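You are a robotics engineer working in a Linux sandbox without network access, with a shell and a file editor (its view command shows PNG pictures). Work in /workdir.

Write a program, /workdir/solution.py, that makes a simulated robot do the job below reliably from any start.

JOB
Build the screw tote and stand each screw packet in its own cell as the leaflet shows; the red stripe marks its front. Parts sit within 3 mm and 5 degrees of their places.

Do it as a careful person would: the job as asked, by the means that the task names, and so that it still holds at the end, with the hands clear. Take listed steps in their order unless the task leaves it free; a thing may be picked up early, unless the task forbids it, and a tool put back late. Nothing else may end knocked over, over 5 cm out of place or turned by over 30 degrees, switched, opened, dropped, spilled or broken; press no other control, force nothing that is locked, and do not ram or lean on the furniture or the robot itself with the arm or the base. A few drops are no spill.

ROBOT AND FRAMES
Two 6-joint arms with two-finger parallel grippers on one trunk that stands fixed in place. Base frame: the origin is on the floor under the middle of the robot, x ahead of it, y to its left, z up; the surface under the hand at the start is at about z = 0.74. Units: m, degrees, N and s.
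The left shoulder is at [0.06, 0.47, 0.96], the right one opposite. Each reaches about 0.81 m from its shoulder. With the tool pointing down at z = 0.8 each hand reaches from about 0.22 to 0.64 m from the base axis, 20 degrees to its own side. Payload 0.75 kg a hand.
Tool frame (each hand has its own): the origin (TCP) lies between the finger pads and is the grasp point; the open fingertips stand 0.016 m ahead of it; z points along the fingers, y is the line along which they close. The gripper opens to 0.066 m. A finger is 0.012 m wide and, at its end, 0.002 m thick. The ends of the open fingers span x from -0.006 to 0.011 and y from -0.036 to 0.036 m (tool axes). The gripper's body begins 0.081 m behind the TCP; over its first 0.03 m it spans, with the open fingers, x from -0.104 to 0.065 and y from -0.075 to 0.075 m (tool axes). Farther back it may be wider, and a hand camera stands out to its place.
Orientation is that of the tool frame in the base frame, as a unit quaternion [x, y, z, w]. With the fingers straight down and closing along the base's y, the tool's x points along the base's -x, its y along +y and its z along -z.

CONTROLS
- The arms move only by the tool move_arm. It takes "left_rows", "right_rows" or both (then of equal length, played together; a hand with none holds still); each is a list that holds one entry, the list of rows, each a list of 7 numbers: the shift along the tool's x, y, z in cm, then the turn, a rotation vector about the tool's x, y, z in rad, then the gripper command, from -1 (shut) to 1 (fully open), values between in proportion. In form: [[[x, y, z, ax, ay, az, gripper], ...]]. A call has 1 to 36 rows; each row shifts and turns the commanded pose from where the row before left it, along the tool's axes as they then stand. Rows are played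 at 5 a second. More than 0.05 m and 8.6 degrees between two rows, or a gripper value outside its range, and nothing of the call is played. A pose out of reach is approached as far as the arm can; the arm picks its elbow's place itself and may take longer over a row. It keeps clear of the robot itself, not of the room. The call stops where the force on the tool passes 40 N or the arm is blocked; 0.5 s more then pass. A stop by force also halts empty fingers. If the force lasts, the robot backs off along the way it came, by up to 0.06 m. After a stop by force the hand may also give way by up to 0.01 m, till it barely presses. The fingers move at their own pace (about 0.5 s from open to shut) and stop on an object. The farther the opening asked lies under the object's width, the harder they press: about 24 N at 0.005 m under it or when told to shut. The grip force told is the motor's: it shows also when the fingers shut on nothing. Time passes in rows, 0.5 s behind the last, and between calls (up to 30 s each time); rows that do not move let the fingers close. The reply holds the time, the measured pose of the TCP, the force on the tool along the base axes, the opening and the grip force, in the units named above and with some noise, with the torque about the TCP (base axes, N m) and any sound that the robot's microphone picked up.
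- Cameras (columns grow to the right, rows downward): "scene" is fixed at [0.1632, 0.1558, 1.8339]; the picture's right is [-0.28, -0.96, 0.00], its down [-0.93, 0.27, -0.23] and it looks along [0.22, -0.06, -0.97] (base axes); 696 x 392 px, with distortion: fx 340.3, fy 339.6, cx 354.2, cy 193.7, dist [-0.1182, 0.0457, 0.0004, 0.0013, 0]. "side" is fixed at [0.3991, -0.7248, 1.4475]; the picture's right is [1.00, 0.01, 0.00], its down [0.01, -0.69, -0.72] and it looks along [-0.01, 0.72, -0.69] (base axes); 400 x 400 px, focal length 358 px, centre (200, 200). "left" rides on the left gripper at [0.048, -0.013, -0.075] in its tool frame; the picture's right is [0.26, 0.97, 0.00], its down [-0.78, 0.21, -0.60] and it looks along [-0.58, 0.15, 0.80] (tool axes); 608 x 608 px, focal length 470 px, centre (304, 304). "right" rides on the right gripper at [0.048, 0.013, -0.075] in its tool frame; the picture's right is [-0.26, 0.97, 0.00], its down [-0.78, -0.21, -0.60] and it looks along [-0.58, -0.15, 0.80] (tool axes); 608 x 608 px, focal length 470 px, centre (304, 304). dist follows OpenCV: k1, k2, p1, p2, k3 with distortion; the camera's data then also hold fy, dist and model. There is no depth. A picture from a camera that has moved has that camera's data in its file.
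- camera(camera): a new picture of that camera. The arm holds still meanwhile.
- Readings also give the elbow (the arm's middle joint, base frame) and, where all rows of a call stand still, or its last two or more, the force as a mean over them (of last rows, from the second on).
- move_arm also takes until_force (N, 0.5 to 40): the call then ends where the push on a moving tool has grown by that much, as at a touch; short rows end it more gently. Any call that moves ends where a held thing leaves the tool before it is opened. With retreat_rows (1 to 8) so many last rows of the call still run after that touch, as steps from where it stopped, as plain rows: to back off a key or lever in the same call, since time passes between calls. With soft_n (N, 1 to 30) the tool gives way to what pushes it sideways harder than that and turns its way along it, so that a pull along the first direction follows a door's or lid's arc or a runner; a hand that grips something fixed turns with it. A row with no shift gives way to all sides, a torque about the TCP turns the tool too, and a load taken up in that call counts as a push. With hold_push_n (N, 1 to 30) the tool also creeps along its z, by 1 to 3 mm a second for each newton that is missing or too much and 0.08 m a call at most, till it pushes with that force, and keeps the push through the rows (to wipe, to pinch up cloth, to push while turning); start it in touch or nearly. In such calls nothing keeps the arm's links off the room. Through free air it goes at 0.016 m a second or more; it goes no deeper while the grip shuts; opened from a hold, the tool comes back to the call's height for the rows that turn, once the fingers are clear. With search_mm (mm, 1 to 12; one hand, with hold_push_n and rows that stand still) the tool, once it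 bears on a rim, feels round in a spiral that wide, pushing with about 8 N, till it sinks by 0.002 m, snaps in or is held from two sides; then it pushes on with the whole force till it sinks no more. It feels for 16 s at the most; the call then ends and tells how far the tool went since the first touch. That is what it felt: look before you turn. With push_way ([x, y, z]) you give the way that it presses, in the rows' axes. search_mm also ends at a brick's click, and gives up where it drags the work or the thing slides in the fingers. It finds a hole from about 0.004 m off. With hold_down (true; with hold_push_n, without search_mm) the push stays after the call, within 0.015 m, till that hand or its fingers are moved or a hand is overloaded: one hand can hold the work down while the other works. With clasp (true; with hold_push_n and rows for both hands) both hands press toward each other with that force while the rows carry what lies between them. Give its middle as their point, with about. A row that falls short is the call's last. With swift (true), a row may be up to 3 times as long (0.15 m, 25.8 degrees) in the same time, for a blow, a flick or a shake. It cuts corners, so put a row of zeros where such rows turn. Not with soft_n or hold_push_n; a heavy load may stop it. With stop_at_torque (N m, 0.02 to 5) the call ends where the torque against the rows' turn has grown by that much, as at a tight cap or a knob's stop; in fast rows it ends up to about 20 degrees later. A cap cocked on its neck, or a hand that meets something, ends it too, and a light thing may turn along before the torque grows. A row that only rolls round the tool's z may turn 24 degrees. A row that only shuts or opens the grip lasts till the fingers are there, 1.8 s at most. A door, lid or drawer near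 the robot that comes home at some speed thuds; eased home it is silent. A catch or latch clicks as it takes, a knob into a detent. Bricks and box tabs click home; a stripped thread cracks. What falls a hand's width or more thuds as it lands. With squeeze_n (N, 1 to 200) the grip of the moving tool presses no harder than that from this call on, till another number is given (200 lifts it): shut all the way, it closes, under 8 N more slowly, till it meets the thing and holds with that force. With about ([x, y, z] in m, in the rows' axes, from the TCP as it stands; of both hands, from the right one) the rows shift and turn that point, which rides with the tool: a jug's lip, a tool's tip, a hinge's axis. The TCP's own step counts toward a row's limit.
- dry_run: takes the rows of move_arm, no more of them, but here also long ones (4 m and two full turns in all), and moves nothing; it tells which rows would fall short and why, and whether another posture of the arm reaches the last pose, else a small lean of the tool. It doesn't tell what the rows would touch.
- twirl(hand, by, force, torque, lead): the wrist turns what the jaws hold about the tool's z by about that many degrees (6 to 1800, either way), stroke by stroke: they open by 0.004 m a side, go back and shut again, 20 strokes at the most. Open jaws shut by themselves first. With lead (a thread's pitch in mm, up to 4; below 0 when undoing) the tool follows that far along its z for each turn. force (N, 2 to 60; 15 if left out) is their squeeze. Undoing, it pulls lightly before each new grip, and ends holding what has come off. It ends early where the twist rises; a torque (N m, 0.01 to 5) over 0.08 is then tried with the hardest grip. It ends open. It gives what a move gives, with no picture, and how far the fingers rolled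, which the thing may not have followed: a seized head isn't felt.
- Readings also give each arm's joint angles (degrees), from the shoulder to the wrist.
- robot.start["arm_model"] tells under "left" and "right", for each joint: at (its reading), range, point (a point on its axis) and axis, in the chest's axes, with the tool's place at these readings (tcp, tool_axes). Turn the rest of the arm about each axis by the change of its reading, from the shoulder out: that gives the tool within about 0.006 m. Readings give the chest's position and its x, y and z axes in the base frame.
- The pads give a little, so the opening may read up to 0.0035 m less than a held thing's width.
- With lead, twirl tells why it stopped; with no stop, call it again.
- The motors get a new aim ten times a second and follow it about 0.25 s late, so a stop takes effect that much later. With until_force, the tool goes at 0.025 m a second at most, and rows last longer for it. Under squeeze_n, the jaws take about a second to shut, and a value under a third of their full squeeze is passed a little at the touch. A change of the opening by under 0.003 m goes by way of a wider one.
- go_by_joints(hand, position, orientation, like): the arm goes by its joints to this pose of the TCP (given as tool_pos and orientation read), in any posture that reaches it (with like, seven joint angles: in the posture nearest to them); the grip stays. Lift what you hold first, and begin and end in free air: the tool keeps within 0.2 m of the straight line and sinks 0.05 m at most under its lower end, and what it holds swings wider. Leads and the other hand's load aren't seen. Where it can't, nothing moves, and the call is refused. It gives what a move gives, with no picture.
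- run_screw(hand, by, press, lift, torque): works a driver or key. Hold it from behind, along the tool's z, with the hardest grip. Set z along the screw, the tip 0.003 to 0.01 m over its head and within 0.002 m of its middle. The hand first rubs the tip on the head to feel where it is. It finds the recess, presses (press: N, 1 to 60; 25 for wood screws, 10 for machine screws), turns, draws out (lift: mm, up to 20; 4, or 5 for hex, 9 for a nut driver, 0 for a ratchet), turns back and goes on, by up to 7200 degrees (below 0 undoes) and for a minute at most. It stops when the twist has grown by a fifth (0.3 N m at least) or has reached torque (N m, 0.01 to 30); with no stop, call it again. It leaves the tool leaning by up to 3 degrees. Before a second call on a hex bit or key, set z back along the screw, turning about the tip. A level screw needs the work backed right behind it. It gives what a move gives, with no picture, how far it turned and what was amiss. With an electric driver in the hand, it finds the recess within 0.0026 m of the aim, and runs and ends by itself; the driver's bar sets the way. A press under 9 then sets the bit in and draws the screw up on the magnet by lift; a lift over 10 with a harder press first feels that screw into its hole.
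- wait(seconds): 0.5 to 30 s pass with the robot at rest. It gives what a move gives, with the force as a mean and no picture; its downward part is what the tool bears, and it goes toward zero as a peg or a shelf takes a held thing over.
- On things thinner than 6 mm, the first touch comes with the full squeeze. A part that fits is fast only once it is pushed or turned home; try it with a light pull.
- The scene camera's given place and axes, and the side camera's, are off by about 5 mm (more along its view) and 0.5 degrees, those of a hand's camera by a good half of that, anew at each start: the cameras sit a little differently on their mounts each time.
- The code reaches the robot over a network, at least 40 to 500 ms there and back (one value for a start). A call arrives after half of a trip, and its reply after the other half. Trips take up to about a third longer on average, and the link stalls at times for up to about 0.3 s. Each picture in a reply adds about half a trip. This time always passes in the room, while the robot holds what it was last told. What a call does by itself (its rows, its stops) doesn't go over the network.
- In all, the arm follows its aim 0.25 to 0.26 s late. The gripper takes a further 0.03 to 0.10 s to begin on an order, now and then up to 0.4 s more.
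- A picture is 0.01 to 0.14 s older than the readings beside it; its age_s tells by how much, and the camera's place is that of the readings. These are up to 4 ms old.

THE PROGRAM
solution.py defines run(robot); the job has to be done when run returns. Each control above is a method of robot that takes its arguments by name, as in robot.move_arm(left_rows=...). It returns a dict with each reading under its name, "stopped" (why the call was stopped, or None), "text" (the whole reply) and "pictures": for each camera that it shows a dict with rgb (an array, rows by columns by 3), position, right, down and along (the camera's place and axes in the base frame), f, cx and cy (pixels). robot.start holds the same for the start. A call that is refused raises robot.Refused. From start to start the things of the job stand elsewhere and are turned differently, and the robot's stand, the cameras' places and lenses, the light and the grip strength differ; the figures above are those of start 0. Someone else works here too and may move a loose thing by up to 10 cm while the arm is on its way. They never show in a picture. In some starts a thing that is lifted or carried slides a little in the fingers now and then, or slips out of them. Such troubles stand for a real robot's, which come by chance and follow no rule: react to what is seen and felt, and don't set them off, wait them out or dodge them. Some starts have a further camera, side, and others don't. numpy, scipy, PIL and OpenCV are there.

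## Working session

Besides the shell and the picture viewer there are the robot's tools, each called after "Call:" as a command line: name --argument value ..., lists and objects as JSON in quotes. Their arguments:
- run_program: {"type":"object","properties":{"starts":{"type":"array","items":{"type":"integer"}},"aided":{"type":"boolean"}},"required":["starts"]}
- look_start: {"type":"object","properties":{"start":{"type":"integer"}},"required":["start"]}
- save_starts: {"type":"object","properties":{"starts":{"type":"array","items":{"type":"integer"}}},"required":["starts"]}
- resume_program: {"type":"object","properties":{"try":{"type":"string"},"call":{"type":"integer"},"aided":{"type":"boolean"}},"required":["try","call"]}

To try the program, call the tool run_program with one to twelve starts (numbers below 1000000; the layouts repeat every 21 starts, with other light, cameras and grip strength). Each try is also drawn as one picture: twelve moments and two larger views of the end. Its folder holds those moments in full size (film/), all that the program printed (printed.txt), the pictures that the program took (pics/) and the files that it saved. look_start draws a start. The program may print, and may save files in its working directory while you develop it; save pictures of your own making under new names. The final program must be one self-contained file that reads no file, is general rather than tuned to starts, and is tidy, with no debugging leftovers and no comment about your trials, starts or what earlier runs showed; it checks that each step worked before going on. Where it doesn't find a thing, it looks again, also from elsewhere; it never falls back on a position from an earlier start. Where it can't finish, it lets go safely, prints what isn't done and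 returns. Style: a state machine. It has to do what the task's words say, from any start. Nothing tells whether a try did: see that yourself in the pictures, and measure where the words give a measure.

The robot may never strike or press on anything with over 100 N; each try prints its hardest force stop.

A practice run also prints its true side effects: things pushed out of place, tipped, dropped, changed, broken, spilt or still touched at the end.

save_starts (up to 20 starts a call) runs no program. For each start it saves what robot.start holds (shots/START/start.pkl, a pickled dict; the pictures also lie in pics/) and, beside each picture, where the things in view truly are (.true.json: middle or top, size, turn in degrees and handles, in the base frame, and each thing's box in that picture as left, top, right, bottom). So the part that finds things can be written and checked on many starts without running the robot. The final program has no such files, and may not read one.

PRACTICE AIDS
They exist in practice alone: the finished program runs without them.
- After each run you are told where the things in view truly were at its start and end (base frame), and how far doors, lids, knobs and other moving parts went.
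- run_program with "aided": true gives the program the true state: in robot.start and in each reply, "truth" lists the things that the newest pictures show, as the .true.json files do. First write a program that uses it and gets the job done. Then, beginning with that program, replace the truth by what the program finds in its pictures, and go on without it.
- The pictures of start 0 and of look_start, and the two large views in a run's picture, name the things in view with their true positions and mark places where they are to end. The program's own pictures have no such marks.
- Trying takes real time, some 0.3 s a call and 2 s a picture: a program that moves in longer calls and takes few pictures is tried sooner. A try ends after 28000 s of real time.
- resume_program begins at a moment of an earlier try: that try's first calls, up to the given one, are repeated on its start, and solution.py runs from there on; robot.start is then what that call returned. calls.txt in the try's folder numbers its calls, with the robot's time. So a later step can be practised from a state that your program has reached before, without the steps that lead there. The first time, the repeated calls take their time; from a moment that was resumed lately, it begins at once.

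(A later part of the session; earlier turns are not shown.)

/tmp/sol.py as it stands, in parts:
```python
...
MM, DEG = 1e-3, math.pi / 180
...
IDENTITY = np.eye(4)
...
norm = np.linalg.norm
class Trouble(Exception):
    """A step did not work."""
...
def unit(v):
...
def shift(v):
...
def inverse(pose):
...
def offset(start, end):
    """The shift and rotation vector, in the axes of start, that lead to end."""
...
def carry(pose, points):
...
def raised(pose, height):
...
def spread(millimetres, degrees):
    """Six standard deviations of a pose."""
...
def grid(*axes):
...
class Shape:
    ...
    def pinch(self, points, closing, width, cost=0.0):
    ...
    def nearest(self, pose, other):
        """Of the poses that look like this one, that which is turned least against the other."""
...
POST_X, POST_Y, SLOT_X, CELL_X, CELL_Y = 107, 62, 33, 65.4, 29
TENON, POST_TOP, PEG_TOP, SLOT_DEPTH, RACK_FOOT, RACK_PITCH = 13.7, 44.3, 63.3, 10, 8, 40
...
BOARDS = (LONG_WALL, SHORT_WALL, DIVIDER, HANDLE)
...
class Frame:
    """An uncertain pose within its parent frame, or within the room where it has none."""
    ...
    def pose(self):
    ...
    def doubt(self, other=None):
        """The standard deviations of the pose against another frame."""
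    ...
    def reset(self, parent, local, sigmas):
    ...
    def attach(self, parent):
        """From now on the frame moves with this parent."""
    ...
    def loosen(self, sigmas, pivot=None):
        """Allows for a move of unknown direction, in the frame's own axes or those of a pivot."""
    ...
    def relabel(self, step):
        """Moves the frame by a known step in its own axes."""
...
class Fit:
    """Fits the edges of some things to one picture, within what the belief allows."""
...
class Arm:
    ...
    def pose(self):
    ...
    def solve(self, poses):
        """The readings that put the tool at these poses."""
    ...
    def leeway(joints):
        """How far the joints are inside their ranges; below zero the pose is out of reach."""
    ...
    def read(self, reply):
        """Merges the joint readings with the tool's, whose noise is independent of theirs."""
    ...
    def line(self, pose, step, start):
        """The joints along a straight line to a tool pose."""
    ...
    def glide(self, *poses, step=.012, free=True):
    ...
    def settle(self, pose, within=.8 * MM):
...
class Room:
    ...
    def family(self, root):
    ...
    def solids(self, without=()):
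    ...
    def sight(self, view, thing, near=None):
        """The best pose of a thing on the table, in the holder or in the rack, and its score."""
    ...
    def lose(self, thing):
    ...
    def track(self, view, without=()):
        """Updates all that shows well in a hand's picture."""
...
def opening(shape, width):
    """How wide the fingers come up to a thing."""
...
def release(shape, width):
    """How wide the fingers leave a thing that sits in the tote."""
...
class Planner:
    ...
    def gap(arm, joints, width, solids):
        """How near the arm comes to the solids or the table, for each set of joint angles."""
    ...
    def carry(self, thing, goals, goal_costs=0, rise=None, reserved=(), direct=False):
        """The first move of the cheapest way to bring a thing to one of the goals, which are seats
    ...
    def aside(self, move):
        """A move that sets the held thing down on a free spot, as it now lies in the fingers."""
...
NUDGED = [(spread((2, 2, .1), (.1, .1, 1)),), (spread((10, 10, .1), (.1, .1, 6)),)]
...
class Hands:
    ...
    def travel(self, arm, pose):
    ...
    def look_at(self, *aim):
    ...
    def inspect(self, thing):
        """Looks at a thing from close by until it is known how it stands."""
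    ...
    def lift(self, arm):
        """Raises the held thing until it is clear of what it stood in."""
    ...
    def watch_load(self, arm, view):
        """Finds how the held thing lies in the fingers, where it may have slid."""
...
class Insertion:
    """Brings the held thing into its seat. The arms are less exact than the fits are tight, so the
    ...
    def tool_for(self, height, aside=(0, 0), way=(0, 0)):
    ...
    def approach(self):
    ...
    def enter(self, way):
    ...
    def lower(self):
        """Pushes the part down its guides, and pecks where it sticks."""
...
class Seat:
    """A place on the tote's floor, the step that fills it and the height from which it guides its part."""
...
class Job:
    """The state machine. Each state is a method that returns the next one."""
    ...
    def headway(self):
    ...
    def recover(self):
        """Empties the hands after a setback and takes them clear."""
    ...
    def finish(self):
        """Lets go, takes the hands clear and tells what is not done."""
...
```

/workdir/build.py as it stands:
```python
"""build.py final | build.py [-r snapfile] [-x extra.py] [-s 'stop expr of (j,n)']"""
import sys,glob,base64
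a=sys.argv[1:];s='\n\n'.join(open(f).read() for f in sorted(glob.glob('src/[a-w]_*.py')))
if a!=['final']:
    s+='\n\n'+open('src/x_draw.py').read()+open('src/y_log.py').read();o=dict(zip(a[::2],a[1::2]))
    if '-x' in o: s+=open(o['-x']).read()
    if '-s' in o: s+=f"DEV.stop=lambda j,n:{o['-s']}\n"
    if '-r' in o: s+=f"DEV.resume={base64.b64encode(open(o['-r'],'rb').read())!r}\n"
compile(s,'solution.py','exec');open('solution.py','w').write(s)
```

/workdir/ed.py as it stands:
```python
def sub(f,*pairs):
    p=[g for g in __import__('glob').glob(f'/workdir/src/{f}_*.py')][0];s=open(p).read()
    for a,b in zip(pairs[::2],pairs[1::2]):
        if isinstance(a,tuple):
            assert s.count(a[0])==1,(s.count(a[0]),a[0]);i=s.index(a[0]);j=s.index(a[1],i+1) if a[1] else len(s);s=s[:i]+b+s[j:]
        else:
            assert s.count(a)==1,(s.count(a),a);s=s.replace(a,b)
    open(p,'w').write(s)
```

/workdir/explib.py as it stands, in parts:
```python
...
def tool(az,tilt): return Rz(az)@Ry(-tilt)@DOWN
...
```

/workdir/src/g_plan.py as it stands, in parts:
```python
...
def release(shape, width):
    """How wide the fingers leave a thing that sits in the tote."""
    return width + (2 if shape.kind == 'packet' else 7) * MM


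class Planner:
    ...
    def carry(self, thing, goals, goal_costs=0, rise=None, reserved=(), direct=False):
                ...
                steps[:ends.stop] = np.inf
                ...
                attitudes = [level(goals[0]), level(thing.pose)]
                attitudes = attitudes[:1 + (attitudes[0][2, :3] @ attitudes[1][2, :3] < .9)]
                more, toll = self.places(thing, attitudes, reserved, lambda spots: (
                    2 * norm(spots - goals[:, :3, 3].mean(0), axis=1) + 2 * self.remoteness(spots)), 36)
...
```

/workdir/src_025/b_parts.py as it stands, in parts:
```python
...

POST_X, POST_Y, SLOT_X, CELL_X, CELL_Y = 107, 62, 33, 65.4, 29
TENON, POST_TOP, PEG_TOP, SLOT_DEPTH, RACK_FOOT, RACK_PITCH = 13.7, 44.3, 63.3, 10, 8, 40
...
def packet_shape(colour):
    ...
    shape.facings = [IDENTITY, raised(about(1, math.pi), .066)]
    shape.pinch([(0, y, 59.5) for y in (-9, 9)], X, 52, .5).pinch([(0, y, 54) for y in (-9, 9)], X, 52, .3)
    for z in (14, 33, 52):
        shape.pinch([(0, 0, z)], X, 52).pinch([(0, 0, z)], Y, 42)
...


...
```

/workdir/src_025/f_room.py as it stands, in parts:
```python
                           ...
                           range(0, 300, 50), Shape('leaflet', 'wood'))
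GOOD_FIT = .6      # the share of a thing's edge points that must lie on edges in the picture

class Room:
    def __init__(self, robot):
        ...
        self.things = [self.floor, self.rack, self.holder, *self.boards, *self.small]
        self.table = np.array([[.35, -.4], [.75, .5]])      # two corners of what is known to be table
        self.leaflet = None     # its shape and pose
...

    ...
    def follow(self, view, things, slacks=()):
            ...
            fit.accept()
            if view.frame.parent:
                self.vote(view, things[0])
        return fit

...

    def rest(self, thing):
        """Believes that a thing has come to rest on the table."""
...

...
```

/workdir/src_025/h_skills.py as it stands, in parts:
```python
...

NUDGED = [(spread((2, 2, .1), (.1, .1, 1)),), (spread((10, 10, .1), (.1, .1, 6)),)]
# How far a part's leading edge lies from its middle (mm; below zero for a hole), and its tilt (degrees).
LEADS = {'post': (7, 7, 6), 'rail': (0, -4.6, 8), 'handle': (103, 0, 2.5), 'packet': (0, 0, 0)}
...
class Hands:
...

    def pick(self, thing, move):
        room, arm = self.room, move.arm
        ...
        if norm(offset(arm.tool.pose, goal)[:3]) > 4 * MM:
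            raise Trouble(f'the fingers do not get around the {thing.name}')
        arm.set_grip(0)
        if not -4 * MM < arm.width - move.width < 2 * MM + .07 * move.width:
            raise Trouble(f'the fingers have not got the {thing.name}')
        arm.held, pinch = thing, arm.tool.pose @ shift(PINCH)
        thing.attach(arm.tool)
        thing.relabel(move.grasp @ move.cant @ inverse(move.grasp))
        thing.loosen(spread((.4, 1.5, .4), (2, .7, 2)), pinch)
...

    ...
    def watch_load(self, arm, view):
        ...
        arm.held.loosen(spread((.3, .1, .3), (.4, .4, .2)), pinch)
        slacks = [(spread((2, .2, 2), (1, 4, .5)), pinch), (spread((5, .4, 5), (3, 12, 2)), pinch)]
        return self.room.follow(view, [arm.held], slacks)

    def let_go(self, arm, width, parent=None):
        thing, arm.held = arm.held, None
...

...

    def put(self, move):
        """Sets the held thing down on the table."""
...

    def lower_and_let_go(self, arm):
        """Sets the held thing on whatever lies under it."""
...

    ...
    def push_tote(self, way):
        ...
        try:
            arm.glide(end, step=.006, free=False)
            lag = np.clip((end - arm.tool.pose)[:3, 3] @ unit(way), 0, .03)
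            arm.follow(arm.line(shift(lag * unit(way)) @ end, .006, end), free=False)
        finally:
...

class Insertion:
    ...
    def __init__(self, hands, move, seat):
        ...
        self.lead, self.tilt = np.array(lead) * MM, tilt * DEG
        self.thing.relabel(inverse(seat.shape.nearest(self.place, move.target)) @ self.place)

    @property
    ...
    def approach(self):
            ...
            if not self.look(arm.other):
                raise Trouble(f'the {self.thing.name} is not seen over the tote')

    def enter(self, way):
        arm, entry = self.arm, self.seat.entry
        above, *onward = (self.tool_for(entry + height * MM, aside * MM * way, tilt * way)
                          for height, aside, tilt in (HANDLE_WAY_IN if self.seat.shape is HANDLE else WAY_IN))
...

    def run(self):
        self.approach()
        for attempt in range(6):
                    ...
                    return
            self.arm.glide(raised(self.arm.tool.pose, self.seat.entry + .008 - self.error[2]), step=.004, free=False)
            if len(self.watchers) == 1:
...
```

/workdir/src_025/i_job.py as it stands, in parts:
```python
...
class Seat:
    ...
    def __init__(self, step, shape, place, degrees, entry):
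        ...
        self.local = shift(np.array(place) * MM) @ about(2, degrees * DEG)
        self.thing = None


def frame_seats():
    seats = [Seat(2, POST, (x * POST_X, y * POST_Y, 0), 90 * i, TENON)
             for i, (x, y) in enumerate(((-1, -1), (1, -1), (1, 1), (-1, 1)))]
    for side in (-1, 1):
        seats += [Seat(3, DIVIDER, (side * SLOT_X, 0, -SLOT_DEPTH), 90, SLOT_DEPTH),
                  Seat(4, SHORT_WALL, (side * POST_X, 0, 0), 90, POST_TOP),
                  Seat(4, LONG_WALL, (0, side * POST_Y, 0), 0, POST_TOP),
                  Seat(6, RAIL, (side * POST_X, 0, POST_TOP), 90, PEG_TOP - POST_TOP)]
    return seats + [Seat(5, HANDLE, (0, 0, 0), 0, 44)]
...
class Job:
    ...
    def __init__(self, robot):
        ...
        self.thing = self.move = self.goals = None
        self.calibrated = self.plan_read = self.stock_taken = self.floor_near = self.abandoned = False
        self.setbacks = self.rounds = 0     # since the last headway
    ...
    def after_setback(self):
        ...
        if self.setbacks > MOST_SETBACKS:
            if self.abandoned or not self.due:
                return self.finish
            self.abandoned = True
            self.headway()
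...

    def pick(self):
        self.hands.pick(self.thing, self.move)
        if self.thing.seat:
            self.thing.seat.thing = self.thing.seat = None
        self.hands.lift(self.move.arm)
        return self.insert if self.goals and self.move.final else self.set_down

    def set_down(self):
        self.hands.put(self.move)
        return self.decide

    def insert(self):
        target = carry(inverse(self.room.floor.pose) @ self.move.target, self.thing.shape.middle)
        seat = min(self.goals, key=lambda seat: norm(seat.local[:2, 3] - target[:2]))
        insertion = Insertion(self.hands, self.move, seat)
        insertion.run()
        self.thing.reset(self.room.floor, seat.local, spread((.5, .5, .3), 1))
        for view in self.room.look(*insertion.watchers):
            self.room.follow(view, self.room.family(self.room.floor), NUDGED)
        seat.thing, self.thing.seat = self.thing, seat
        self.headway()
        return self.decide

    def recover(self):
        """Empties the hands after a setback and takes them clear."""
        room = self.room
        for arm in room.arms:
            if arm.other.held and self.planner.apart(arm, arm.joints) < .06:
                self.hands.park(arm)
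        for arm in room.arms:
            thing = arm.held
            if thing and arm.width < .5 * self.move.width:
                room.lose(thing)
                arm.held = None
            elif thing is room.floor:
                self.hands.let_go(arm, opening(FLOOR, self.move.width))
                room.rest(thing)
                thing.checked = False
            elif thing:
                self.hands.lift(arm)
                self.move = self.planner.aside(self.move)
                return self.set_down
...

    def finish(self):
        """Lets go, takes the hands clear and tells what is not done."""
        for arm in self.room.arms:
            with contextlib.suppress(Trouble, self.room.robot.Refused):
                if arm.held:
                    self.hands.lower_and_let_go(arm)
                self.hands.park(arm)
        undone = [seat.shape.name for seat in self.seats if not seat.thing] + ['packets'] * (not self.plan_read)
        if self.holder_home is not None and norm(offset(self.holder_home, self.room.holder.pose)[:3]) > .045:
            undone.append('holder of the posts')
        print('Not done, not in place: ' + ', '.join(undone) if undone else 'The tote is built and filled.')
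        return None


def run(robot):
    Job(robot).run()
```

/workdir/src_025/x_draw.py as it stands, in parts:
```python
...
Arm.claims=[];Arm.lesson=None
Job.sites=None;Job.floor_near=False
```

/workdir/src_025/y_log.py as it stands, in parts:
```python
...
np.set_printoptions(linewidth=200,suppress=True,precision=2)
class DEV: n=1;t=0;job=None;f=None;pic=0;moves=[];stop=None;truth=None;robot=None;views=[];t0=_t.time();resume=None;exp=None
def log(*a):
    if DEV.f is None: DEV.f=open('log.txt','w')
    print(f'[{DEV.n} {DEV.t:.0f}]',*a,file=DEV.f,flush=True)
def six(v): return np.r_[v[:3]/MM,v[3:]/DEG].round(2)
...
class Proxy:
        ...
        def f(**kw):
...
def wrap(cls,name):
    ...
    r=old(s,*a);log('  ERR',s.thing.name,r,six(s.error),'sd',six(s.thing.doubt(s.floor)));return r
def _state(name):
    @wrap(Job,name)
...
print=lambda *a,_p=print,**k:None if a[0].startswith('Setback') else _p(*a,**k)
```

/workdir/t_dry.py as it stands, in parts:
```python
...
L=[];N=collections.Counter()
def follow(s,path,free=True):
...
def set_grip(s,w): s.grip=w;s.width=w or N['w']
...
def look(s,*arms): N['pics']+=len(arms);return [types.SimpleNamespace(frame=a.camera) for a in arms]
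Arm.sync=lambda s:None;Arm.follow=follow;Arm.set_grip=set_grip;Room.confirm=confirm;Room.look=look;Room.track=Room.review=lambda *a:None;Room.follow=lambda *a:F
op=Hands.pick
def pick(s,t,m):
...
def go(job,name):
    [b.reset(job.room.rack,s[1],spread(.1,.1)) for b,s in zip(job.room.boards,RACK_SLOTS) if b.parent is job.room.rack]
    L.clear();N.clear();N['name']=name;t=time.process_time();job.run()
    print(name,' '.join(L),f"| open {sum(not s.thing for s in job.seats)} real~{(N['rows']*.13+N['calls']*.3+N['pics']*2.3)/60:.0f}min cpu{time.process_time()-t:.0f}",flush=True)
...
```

```bash
cd /workdir && cat > t.py <<'E'
from ed import sub
sub('b',"107, 62, 33, 65.4, 29","107, 62, 33, 66.5, 28",
"""    shape.pinch([(0, y, 59.5) for y in (-9, 9)], X, 52, .5).pinch([(0, y, 54) for y in (-9, 9)], X, 52, .3)
""","""    for z, cost in ((54, 1), (60.5, .3), (63.5, 8)):
        shape.pinch([(0, y, z) for y in (-10, 10)], X, 52, cost)
""")
sub('g',"""    return width + (2 if shape.kind == 'packet' else 7) * MM""","""    return width + (3.6 if shape.kind == 'packet' else 7) * MM""",
"""                attitudes = attitudes[:1 + (attitudes[0][2, :3] @ attitudes[1][2, :3] < .9)]
""","""                upright = attitudes[0][2, :3] @ attitudes[1][2, :3]
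                attitudes = attitudes[:1 + (upright < .9)] + shape.attitudes[1:2] * int(upright < -.9 and shape.kind == 'packet')
""")
sub('f',"""        self.table = np.array([[.35""","""        self.stands = [Frame(self.belief, self.floor, IDENTITY, spread(1, 1)) for _ in range(3)]    # of earlier pictures
        self.table = np.array([[.35""",
"""GOOD_FIT = .6 ""","""NUDGED = [(spread((2, 2, .1), (.1, .1, 1)),), (spread((10, 10, .1), (.1, .1, 6)),)]
GOOD_FIT = .6 """,
"""    def rest(self, thing):""","""    def audit(self, views, thing):
        \"\"\"Settles how a part lies on the tote: in its seat, or as one of the pictures suggests if that
        suits all of them clearly better. Says whether the part is there at all.\"\"\"
        loose = thing.shape.kind == 'packet'
        play = spread((.7, .7, .1), (.3, .3, 1)) if loose else spread((.5, .5, .3), 1)
        slacks = [spread((size, size, .1), (.3, .3, size)) if loose else spread((.5, .5, 2 * size), (1, size, 1)) for size in (2, 4)]

        def rate(local):
            thing.reset(self.floor, local, play)
            fits = [self.follow(view, [thing]) for view in views]
            return (sum(fit.count * fit.quality for fit in fits) + 15) / (sum(fit.count for fit in fits) + 20)

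        options = [(rate(thing.seat.local) + (.02 if loose else .15), thing.seat.local)]
        for view, slack in itertools.product(views, slacks * int(options[0][0] < .9)):
            thing.reset(self.floor, thing.seat.local, slack)
            if self.follow(view, [thing]).quality > GOOD_FIT:
                local = thing.local
                options.append((rate(local), local))
        return rate(max(options, key=lambda option: option[0])[1]) > .25

    def rest(self, thing):""",
"""            if view.frame.parent:
                self.vote""","""            if view.frame.parent and not things[0].seat:
                self.vote""")
sub('h',"""NUDGED = [(spread((2, 2, .1), (.1, .1, 1)),), (spread((10, 10, .1), (.1, .1, 6)),)]
""","",
"""    def pick(self, thing, move):""","""    def look_over_tote(self):
        \"\"\"Pictures of the tote from above and from two sides, each tied to its floor.\"\"\"
        room, floor, seen, views = self.room, self.room.floor, [], []
        points = carry(floor.pose, grid((-POST_X, 0, POST_X), (-POST_Y, POST_Y), [POST_TOP]) * MM)
        frame = [thing for thing in room.family(floor) if thing.shape.kind != 'packet']

        def dislike(sight, _):
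            return sum(3 * np.exp(3 * (sight @ old - 1)) for old in seen) + 12 * (sight[:, 2] + (.75 if seen else 1.1)) ** 2

        while len(views) < len(room.stands):
            view = self.look_at(room.arms, points, .24, dislike, room.solids(room.family(floor)))
            seen.append(unit(points.mean(0) - view.frame.pose[:3, 3]))
            floor.loosen(spread((.5, .5, .1), (.1, .1, .3)))
            if room.follow(view, frame, NUDGED).quality > GOOD_FIT:
                stand = room.stands[len(views)]
                stand.reset(floor, inverse(floor.pose) @ view.frame.pose, spread(.1, .02))
                view.frame = stand
                views.append(view)
            elif len(seen) - len(views) > 2:
                floor.checked = False
                raise Trouble('the tote is not where it was seen')
        return views

    def pick(self, thing, move):""",
"""            raise Trouble(f'the fingers do not get around the {thing.name}')
""","""            raise Trouble(f'the fingers do not get around the {thing.name}')
        self.grip(thing, move)

    @staticmethod
    def grip(thing, move):
        arm = move.arm
""",
("    def put(self, move):","    def lower_and_let_go"),'''    def touch_down(self, move):
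        """Brings the held thing down on the table."""
        arm, thing = move.arm, move.arm.held
        self.travel(arm, raised(move.target, .025) @ inverse(thing.local))
        view, = self.room.look(arm)
        self.room.track(view)
        if self.watch_load(arm, view).quality < GOOD_FIT:
            self.find_load(arm)
        goal = move.target @ inverse(thing.local)
        arm.glide(raised(goal, .005), step=.007)
        arm.glide(raised(goal, -.001), step=.002, free=False)

    def put(self, move):
        thing = move.arm.held
        self.touch_down(move)
        self.let_go(move.arm, opening(thing.shape, move.width))
        self.room.rest(thing)

    def regrip(self, move):
        """Stands the held board on the table and takes it anew, with the fingers too near for it to fall."""
        arm, thing = move.arm, move.arm.held
        self.touch_down(self.planner.aside(move))
        arm.held = None
        thing.attach(None)
        arm.set_grip(move.width + 5 * MM)
        self.room.rest(thing)
        arm.glide(thing.pose @ move.grasp, step=.004)
        self.grip(thing, move._replace(cant=IDENTITY))
        self.lift(arm)

''',
"""    def let_go(self, arm, width, parent=None):""","""    def find_load(self, arm):
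        \"\"\"Has the other hand look at the held thing.\"\"\"
        thing, seen = arm.held, []

        def dislike(sight, _):
            return sum(2 * np.exp(4 * (sight @ old - 1)) for old in seen) - 3 * np.abs(sight @ arm.tool.pose[:3, 1])

        for _ in range(2):
            view = self.look_at([arm.other], carry(thing.pose, thing.shape.paint), .14 + 1.2 * thing.shape.size, dislike,
                                self.room.solids([thing]))
            seen.append(unit(thing.middle - view.frame.pose[:3, 3]))
            if self.watch_load(arm, view).quality > GOOD_FIT:
                return

    def let_go(self, arm, width, parent=None):""",
"""        slacks = [(spread((2, .2, 2), (1, 4, .5)), pinch), (spread((5, .4, 5), (3, 12, 2)), pinch)]
""","""        slacks = [(spread((2, .2, 2), (1, 4, .5)), pinch), (spread((5, .4, 5), (3, 12, 2)), pinch),
                  (spread((7, .4, 7), (2, 25, 2)), pinch)]
""",
"""        self.thing.relabel(inverse(seat.shape.nearest(self.place, move.target)) @ self.place)
""","",
"""                raise Trouble(f'the {self.thing.name} is not seen over the tote')
""","""                raise Trouble(f'the {self.thing.name} is not seen over the tote')
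        joints = arm.solve(self.tool_for(0))
        if arm.leeway(joints) < -5 * DEG or self.planner.gap(arm, joints, self.width, self.room.solids([self.thing])) < -.003:
            raise Trouble(f'the {self.thing.name} has slid too far in the fingers')
""",
("    def run(self):\n        self.approach()","            self.arm.glide(raised(self.arm.tool.pose, self.seat.entry"),'''    def finish(self):
        """Lowers the part and lets go if it sits right. One that has play is set down anew until it is centred."""
        arm, loose = self.arm, self.seat.shape.kind == 'packet'
        for within in (1.1, 1.1, 1.3, 1.5, 1.8, 2.2) if loose else (3,):
            if loose and self.error[2] < .003:
                arm.glide(raised(arm.tool.pose, .002), self.tool_for(.003), step=.002, free=False)
                arm.settle(self.tool_for(.003))
            if not self.lower():
                break
            self.look(*self.watchers)
            error = np.abs(self.error)
            if norm(error[:2]) < within * MM and np.all(error < spread(1.6, (4, 1.5, 2.5)) + self.thing.doubt(self.floor)):
                self.hands.let_go(arm, release(self.seat.shape, max(arm.width, self.width - .5 * MM)), self.floor)
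                return True
        return False

    def run(self):
        if norm(self.error[:2]) < .012 and self.error[2] < self.seat.entry and norm(self.error[3:]) < .3 and self.finish():
            return
        self.hands.lift(self.arm)
        self.approach()
        for attempt in range(6):
            ways = self.ways()
            if self.enter(ways[attempt // 2 % len(ways)]) and self.finish():
                return
''',
"arm.glide(end, step=.006, free=False)","arm.glide(end, step=.002, free=False)","@ end, .006, end)","@ end, .002, end)")
sub('i',"""        self.thing = None


def frame""","""        self.thing = None
        self.mended = 0

    def misfit(self):
        \"\"\"How far the part is off its place, as a share of what the job allows.\"\"\"
        middle = shift(self.shape.middle)
        error = offset(self.local @ middle, self.thing.local @ middle)
        return max(norm(error[:3]) / (3 * MM), norm(error[3:]) / (5 * DEG))


def frame""",
"self.floor_near = self.abandoned = False","self.floor_near = self.unverified = self.abandoned = False",
"""        if self.abandoned or not self.due:
            return self.tidy
        if not self.calibrated:""","""        if self.unverified and room.floor.found and not self.abandoned:
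            return self.verify
        if self.abandoned or not self.due:
            return self.tidy
        if not self.calibrated:""",
"""            if self.abandoned or not self.due:
                return self.finish""","""            if self.abandoned:
                return self.finish""",
("    def pick(self):","    def recover(self):"),'''    def pick(self):
        self.hands.pick(self.thing, self.move)
        if self.thing.seat:
            self.thing.seat.thing = self.thing.seat = None
        return self.insert if self.goals and self.move.final else self.set_down

    def set_down(self):
        self.hands.lift(self.move.arm)
        self.hands.put(self.move)
        return self.decide

    def regrip(self):
        self.hands.lift(self.move.arm)
        self.hands.regrip(self.move)
        return self.insert

    def insert(self):
        floor, thing, move = self.room.floor, self.thing, self.move
        target = carry(inverse(floor.pose) @ move.target, thing.shape.middle)
        seat = min(self.goals, key=lambda seat: norm(seat.local[:2, 3] - target[:2]))
        place = floor.pose @ seat.local
        symmetry = inverse(thing.shape.nearest(place, move.target)) @ place
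        thing.relabel(symmetry)
        self.move = move._replace(grasp=inverse(symmetry) @ move.grasp, target=place)
        Insertion(self.hands, self.move, seat).run()
        self.unverified = all(other.step != seat.step for other in self.due)
        self.headway()
        return self.decide

    def verify(self):
        """Looks the tote over after each of the leaflet's steps, and mends what is off its place."""
        room = self.room
        self.hands.inspect(room.floor)
        views = self.hands.look_over_tote()
        for seat in self.seats:
            if seat.thing and not room.audit(views, seat.thing):
                room.lose(seat.thing)
                seat.thing.seat = seat.thing = None
        for seat in sorted(self.seats, key=lambda seat: seat.step):
            if seat.thing and seat.mended < 3 and seat.misfit() > (.65 if seat.shape.kind == 'packet' else .85) + .1 * seat.mended:
                seat.mended += 1
                self.thing, self.goals = seat.thing, [seat]
                with contextlib.suppress(Trouble):
                    self.move = self.planner.carry(seat.thing, (room.floor.pose @ seat.local)[None], rise=.005, direct=True)
                    return self.pick
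        self.unverified = False
        return self.decide

''',
"""            elif thing:
                self.hands.lift(arm)
                self.move""","""            elif thing and thing.shape in BOARDS and self.move.final and self.setbacks % 3:
                return self.regrip      # a board that is let go on its edge may fall flat
            elif thing:
                self.unverified = len(room.family(room.floor)) > 1
                self.move""",
"""for seat in self.seats if not seat.thing] + ['packets']""","""for seat in self.seats if not seat.thing or seat.misfit() > 1.2] + ['packets']""")
sub('h',"""                self.hands.let_go(arm, release(self.seat.shape, max(arm.width, self.width - .5 * MM)), self.floor)
""","""                self.seat.thing, self.thing.seat = self.thing, self.seat
                self.hands.let_go(arm, release(self.seat.shape, max(arm.width, self.width - .5 * MM)), self.floor)
                self.thing.reset(self.floor, self.seat.local, spread((.5, .5, .3), 1))
""")
sub('y',"def _state(name):","""@wrap(Room,'audit')
def _(old,s,views,th):
    DEV.mute=True;r=old(s,views,th);fs=[Fit(v,[th],s.present) for v in views];DEV.mute=False
    log('  AUDIT',th.name,r,f'{th.seat.misfit():.2f}',six(offset(th.seat.local,th.local)).round(1),[(f.count,round(float(f.quality),2)) for f in fs]);return r
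def _state(name):""","def log(*a):\n","def log(*a):\n    if DEV.mute: return\n","class DEV: n=1;","class DEV: mute=False;n=1;")
sub('x',"Job.floor_near=False","Job.floor_near=Job.unverified=False")
E
python3 t.py && python3 - <<'E'
s=open('/workdir/t_dry.py').read()
s=s.replace("op=Hands.pick","Room.audit=lambda *a:True\nop=Hands.pick").replace("    L.clear();N","    job.room.stands=[Frame(job.room.belief,job.room.floor,IDENTITY,spread(1,1)) for _ in range(3)]\n    L.clear();N")
open('/workdir/t_dry.py','w').write(s)
E
export OMP_NUM_THREADS=1 OPENBLAS_NUM_THREADS=1; for d in runs/025_start4[1-5] runs/023_start3[3456] runs/023_start25; do ls $d/s*make_room.snap|head -1; done | xargs -P2 -n1 python3 t_dry.py | sed 's/ .* hanL[0-9]*//'
```

```text
Traceback (most recent call last):
  File "/workdir/t_dry.py", line 35, in <module>
    for f in sys.argv[1:]: go(thaw(open(f,'rb').read(),Fake(None)),f.split('/')[1][9:])
                           ~~^^^^^^^^^^^^^^^^^^^^^^^^^^^^^^^^^^^^^^^^^^^^^^^^^^^^^^^^^^
  File "/workdir/t_dry.py", line 32, in go
    L.clear();N.clear();N['name']=name;t=time.process_time();job.run()
                                                             ~~~~~~~^^
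  File "/tmp/sol.py", line 2121, in run
    self.state = self.state()
                 ~~~~~~~~~~^^
  File "/tmp/sol.py", line 2358, in verify
    if seat.thing and seat.mended < 3 and seat.misfit() > (.65 if seat.shape.kind == 'packet' else .85) + .1 * seat.mended:
                      ^^^^^^^^^^^
AttributeError: 'Seat' object has no attribute 'mended'
Traceback (most recent call last):
  File "/workdir/t_dry.py", line 35, in <module>
    for f in sys.argv[1:]: go(thaw(open(f,'rb').read(),Fake(None)),f.split('/')[1][9:])
                           ~~^^^^^^^^^^^^^^^^^^^^^^^^^^^^^^^^^^^^^^^^^^^^^^^^^^^^^^^^^^
  File "/workdir/t_dry.py", line 32, in go
    L.clear();N.clear();N['name']=name;t=time.process_time();job.run()
                                                             ~~~~~~~^^
  File "/tmp/sol.py", line 2121, in run
    self.state = self.state()
                 ~~~~~~~~~~^^
  File "/tmp/sol.py", line 2358, in verify
    if seat.thing and seat.mended < 3 and seat.misfit() > (.65 if seat.shape.kind == 'packet' else .85) + .1 * seat.mended:
                      ^^^^^^^^^^^
AttributeError: 'Seat' object has no attribute 'mended'
Traceback (most recent call last):
  File "/workdir/t_dry.py", line 35, in <module>
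    for f in sys.argv[1:]: go(thaw(open(f,'rb').read(),Fake(None)),f.split('/')[1][9:])
                           ~~^^^^^^^^^^^^^^^^^^^^^^^^^^^^^^^^^^^^^^^^^^^^^^^^^^^^^^^^^^
  File "/workdir/t_dry.py", line 32, in go
    L.clear();N.clear();N['name']=name;t=time.process_time();job.run()
                                                             ~~~~~~~^^
  File "/tmp/sol.py", line 2121, in run
    self.state = self.state()
                 ~~~~~~~~~~^^
  File "/tmp/sol.py", line 2358, in verify
    if seat.thing and seat.mended < 3 and seat.misfit() > (.65 if seat.shape.kind == 'packet' else .85) + .1 * seat.mended:
                      ^^^^^^^^^^^
AttributeError: 'Seat' object has no attribute 'mended'
Traceback (most recent call last):
  File "/workdir/t_dry.py", line 35, in <module>
    for f in sys.argv[1:]: go(thaw(open(f,'rb').read(),Fake(None)),f.split('/')[1][9:])
                           ~~^^^^^^^^^^^^^^^^^^^^^^^^^^^^^^^^^^^^^^^^^^^^^^^^^^^^^^^^^^
  File "/workdir/t_dry.py", line 32, in go
    L.clear();N.clear();N['name']=name;t=time.process_time();job.run()
                                                             ~~~~~~~^^
  File "/tmp/sol.py", line 2121, in run
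    self.state = self.state()
                 ~~~~~~~~~~^^
  File "/tmp/sol.py", line 2358, in verify
    if seat.thing and seat.mended < 3 and seat.misfit() > (.65 if seat.shape.kind == 'packet' else .85) + .1 * seat.mended:
                      ^^^^^^^^^^^
AttributeError: 'Seat' object has no attribute 'mended'
Traceback (most recent call last):
  File "/workdir/t_dry.py", line 35, in <module>
    for f in sys.argv[1:]: go(thaw(open(f,'rb').read(),Fake(None)),f.split('/')[1][9:])
                           ~~^^^^^^^^^^^^^^^^^^^^^^^^^^^^^^^^^^^^^^^^^^^^^^^^^^^^^^^^^^
  File "/workdir/t_dry.py", line 32, in go
    L.clear();N.clear();N['name']=name;t=time.process_time();job.run()
                                                             ~~~~~~~^^
  File "/tmp/sol.py", line 2121, in run
    self.state = self.state()
                 ~~~~~~~~~~^^
  File "/tmp/sol.py", line 2358, in verify
    if seat.thing and seat.mended < 3 and seat.misfit() > (.65 if seat.shape.kind == 'packet' else .85) + .1 * seat.mended:
                      ^^^^^^^^^^^
AttributeError: 'Seat' object has no attribute 'mended'
Traceback (most recent call last):
  File "/workdir/t_dry.py", line 35, in <module>
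    for f in sys.argv[1:]: go(thaw(open(f,'rb').read(),Fake(None)),f.split('/')[1][9:])
                           ~~^^^^^^^^^^^^^^^^^^^^^^^^^^^^^^^^^^^^^^^^^^^^^^^^^^^^^^^^^^
  File "/workdir/t_dry.py", line 32, in go
    L.clear();N.clear();N['name']=name;t=time.process_time();job.run()
                                                             ~~~~~~~^^
  File "/tmp/sol.py", line 2121, in run
    self.state = self.state()
                 ~~~~~~~~~~^^
  File "/tmp/sol.py", line 2358, in verify
    if seat.thing and seat.mended < 3 and seat.misfit() > (.65 if seat.shape.kind == 'packet' else .85) + .1 * seat.mended:
                      ^^^^^^^^^^^
AttributeError: 'Seat' object has no attribute 'mended'
Traceback (most recent call last):
  File "/workdir/t_dry.py", line 35, in <module>
    for f in sys.argv[1:]: go(thaw(open(f,'rb').read(),Fake(None)),f.split('/')[1][9:])
                           ~~^^^^^^^^^^^^^^^^^^^^^^^^^^^^^^^^^^^^^^^^^^^^^^^^^^^^^^^^^^
  File "/workdir/t_dry.py", line 32, in go
    L.clear();N.clear();N['name']=name;t=time.process_time();job.run()
                                                             ~~~~~~~^^
  File "/tmp/sol.py", line 2121, in run
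    self.state = self.state()
                 ~~~~~~~~~~^^
  File "/tmp/sol.py", line 2358, in verify
    if seat.thing and seat.mended < 3 and seat.misfit() > (.65 if seat.shape.kind == 'packet' else .85) + .1 * seat.mended:
                      ^^^^^^^^^^^
AttributeError: 'Seat' object has no attribute 'mended'
Traceback (most recent call last):
  File "/workdir/t_dry.py", line 35, in <module>
    for f in sys.argv[1:]: go(thaw(open(f,'rb').read(),Fake(None)),f.split('/')[1][9:])
                           ~~^^^^^^^^^^^^^^^^^^^^^^^^^^^^^^^^^^^^^^^^^^^^^^^^^^^^^^^^^^
  File "/workdir/t_dry.py", line 32, in go
    L.clear();N.clear();N['name']=name;t=time.process_time();job.run()
                                                             ~~~~~~~^^
  File "/tmp/sol.py", line 2121, in run
    self.state = self.state()
                 ~~~~~~~~~~^^
  File "/tmp/sol.py", line 2358, in verify
    if seat.thing and seat.mended < 3 and seat.misfit() > (.65 if seat.shape.kind == 'packet' else .85) + .1 * seat.mended:
                      ^^^^^^^^^^^
AttributeError: 'Seat' object has no attribute 'mended'
Traceback (most recent call last):
  File "/workdir/t_dry.py", line 35, in <module>
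    for f in sys.argv[1:]: go(thaw(open(f,'rb').read(),Fake(None)),f.split('/')[1][9:])
                           ~~^^^^^^^^^^^^^^^^^^^^^^^^^^^^^^^^^^^^^^^^^^^^^^^^^^^^^^^^^^
  File "/workdir/t_dry.py", line 32, in go
    L.clear();N.clear();N['name']=name;t=time.process_time();job.run()
                                                             ~~~~~~~^^
  File "/tmp/sol.py", line 2121, in run
    self.state = self.state()
                 ~~~~~~~~~~^^
  File "/tmp/sol.py", line 2358, in verify
    if seat.thing and seat.mended < 3 and seat.misfit() > (.65 if seat.shape.kind == 'packet' else .85) + .1 * seat.mended:
                      ^^^^^^^^^^^
AttributeError: 'Seat' object has no attribute 'mended'
Traceback (most recent call last):
  File "/workdir/t_dry.py", line 35, in <module>
    for f in sys.argv[1:]: go(thaw(open(f,'rb').read(),Fake(None)),f.split('/')[1][9:])
                           ~~^^^^^^^^^^^^^^^^^^^^^^^^^^^^^^^^^^^^^^^^^^^^^^^^^^^^^^^^^^
  File "/workdir/t_dry.py", line 32, in go
    L.clear();N.clear();N['name']=name;t=time.process_time();job.run()
                                                             ~~~~~~~^^
  File "/tmp/sol.py", line 2121, in run
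    self.state = self.state()
                 ~~~~~~~~~~^^
  File "/tmp/sol.py", line 2358, in verify
    if seat.thing and seat.mended < 3 and seat.misfit() > (.65 if seat.shape.kind == 'packet' else .85) + .1 * seat.mended:
                      ^^^^^^^^^^^
AttributeError: 'Seat' object has no attribute 'mended'
```

```bash
cd /workdir && cat >> dev.py <<'E'
import traceback as _T
sys.excepthook=lambda t,e,tb:print('EXC',repr(e)[:200],[f'{f.name}:{f.line[:70]}' for f in _T.extract_tb(tb)][-2:])
E
echo "Seat.mended=0" >> src/x_draw.py && python3 - <<'E'
s=open('/workdir/t_dry.py').read()
s=s.replace("    L.clear();N","    for s in job.seats[13:]: s.local[:2,3]=np.sign(s.local[:2,3])*[CELL_X*MM,CELL_Y*MM]\n    L.clear();N")
open('/workdir/t_dry.py','w').write(s)
E
export OMP_NUM_THREADS=1 OPENBLAS_NUM_THREADS=1; for d in runs/025_start4[1-5] runs/023_start3[3456] runs/023_start25; do ls $d/s*make_room.snap|head -1; done | xargs -P2 -n1 python3 t_dry.py | sed 's/ .* hanL[0-9]*//'
```

```text
42 raiR15 raiL15 purR greR redR30 bluR30* bluL15 yelR oraR push[65.  0.] push[70.  0.] holL | open 0 real~21min cpu37
41 raiR15 raiL15 redR30 bluR30* bluL15 yelR purR30* purR oraR15* oraR greR push[65.  0.] push[70.  0.] holL | open 0 real~24min cpu37
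43 raiR15 raiL15 bluR30* bluL15 redR30* redL15 greR purR oraR45* oraL15 yelR push[70.  0.] push[70.  0.] holL | open 0 real~22min cpu42
44 raiR15 raiL15 yelR15 bluR30* bluL15 oraR greR purR30* purR redR push[90.  0.] push[90.  0.] holR | open 0 real~21min cpu42
33 raiR15* raiR15 raiL15 bluR30* bluL15 oraR30* oraL15 greR yelR redR30 purR push[90.  0.] holR | open 0 real~21min cpu33
45 raiR15 raiL15 redR45* redL30 yelR15 oraR30* oraL30* oraL purR46* purR bluR45* bluL15 greR push[90.  0.] push[90.  0.] holL | open 0 real~22min cpu40
34 raiL15 raiR15 bluR30* bluL15 purR yelR15 redR30 oraR45* oraL greR15 push[95.  0.] push[90.  0.] holR15 | open 0 real~21min cpu33
35 raiR15 raiL15 oraR bluR30* bluL15 greR purR redR30 yelR push[65.  0.] push[70.  0.] holL | open 0 real~21min cpu39
36 raiR15 raiL15 redR purR30* purL15 oraR30* oraR bluR greR30* greL15 yelR45* yelL push[90.  0.] push[90.  0.] holL | open 0 real~22min cpu37
25 raiR15 raiL15 redR30 bluR30* bluL15 oraR greR purR yelR30* yelR push[70.  0.] push[70.  0.] holL | open 0 real~21min cpu37
```

```bash
cd /workdir && python3 build.py && python3 smoke.py && df -h /workdir | tail -1 && du -sh runs
```

```text
smoke ok 9
/dev/vda        252G  6.6G   75G   9% /
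5.0G	runs
```

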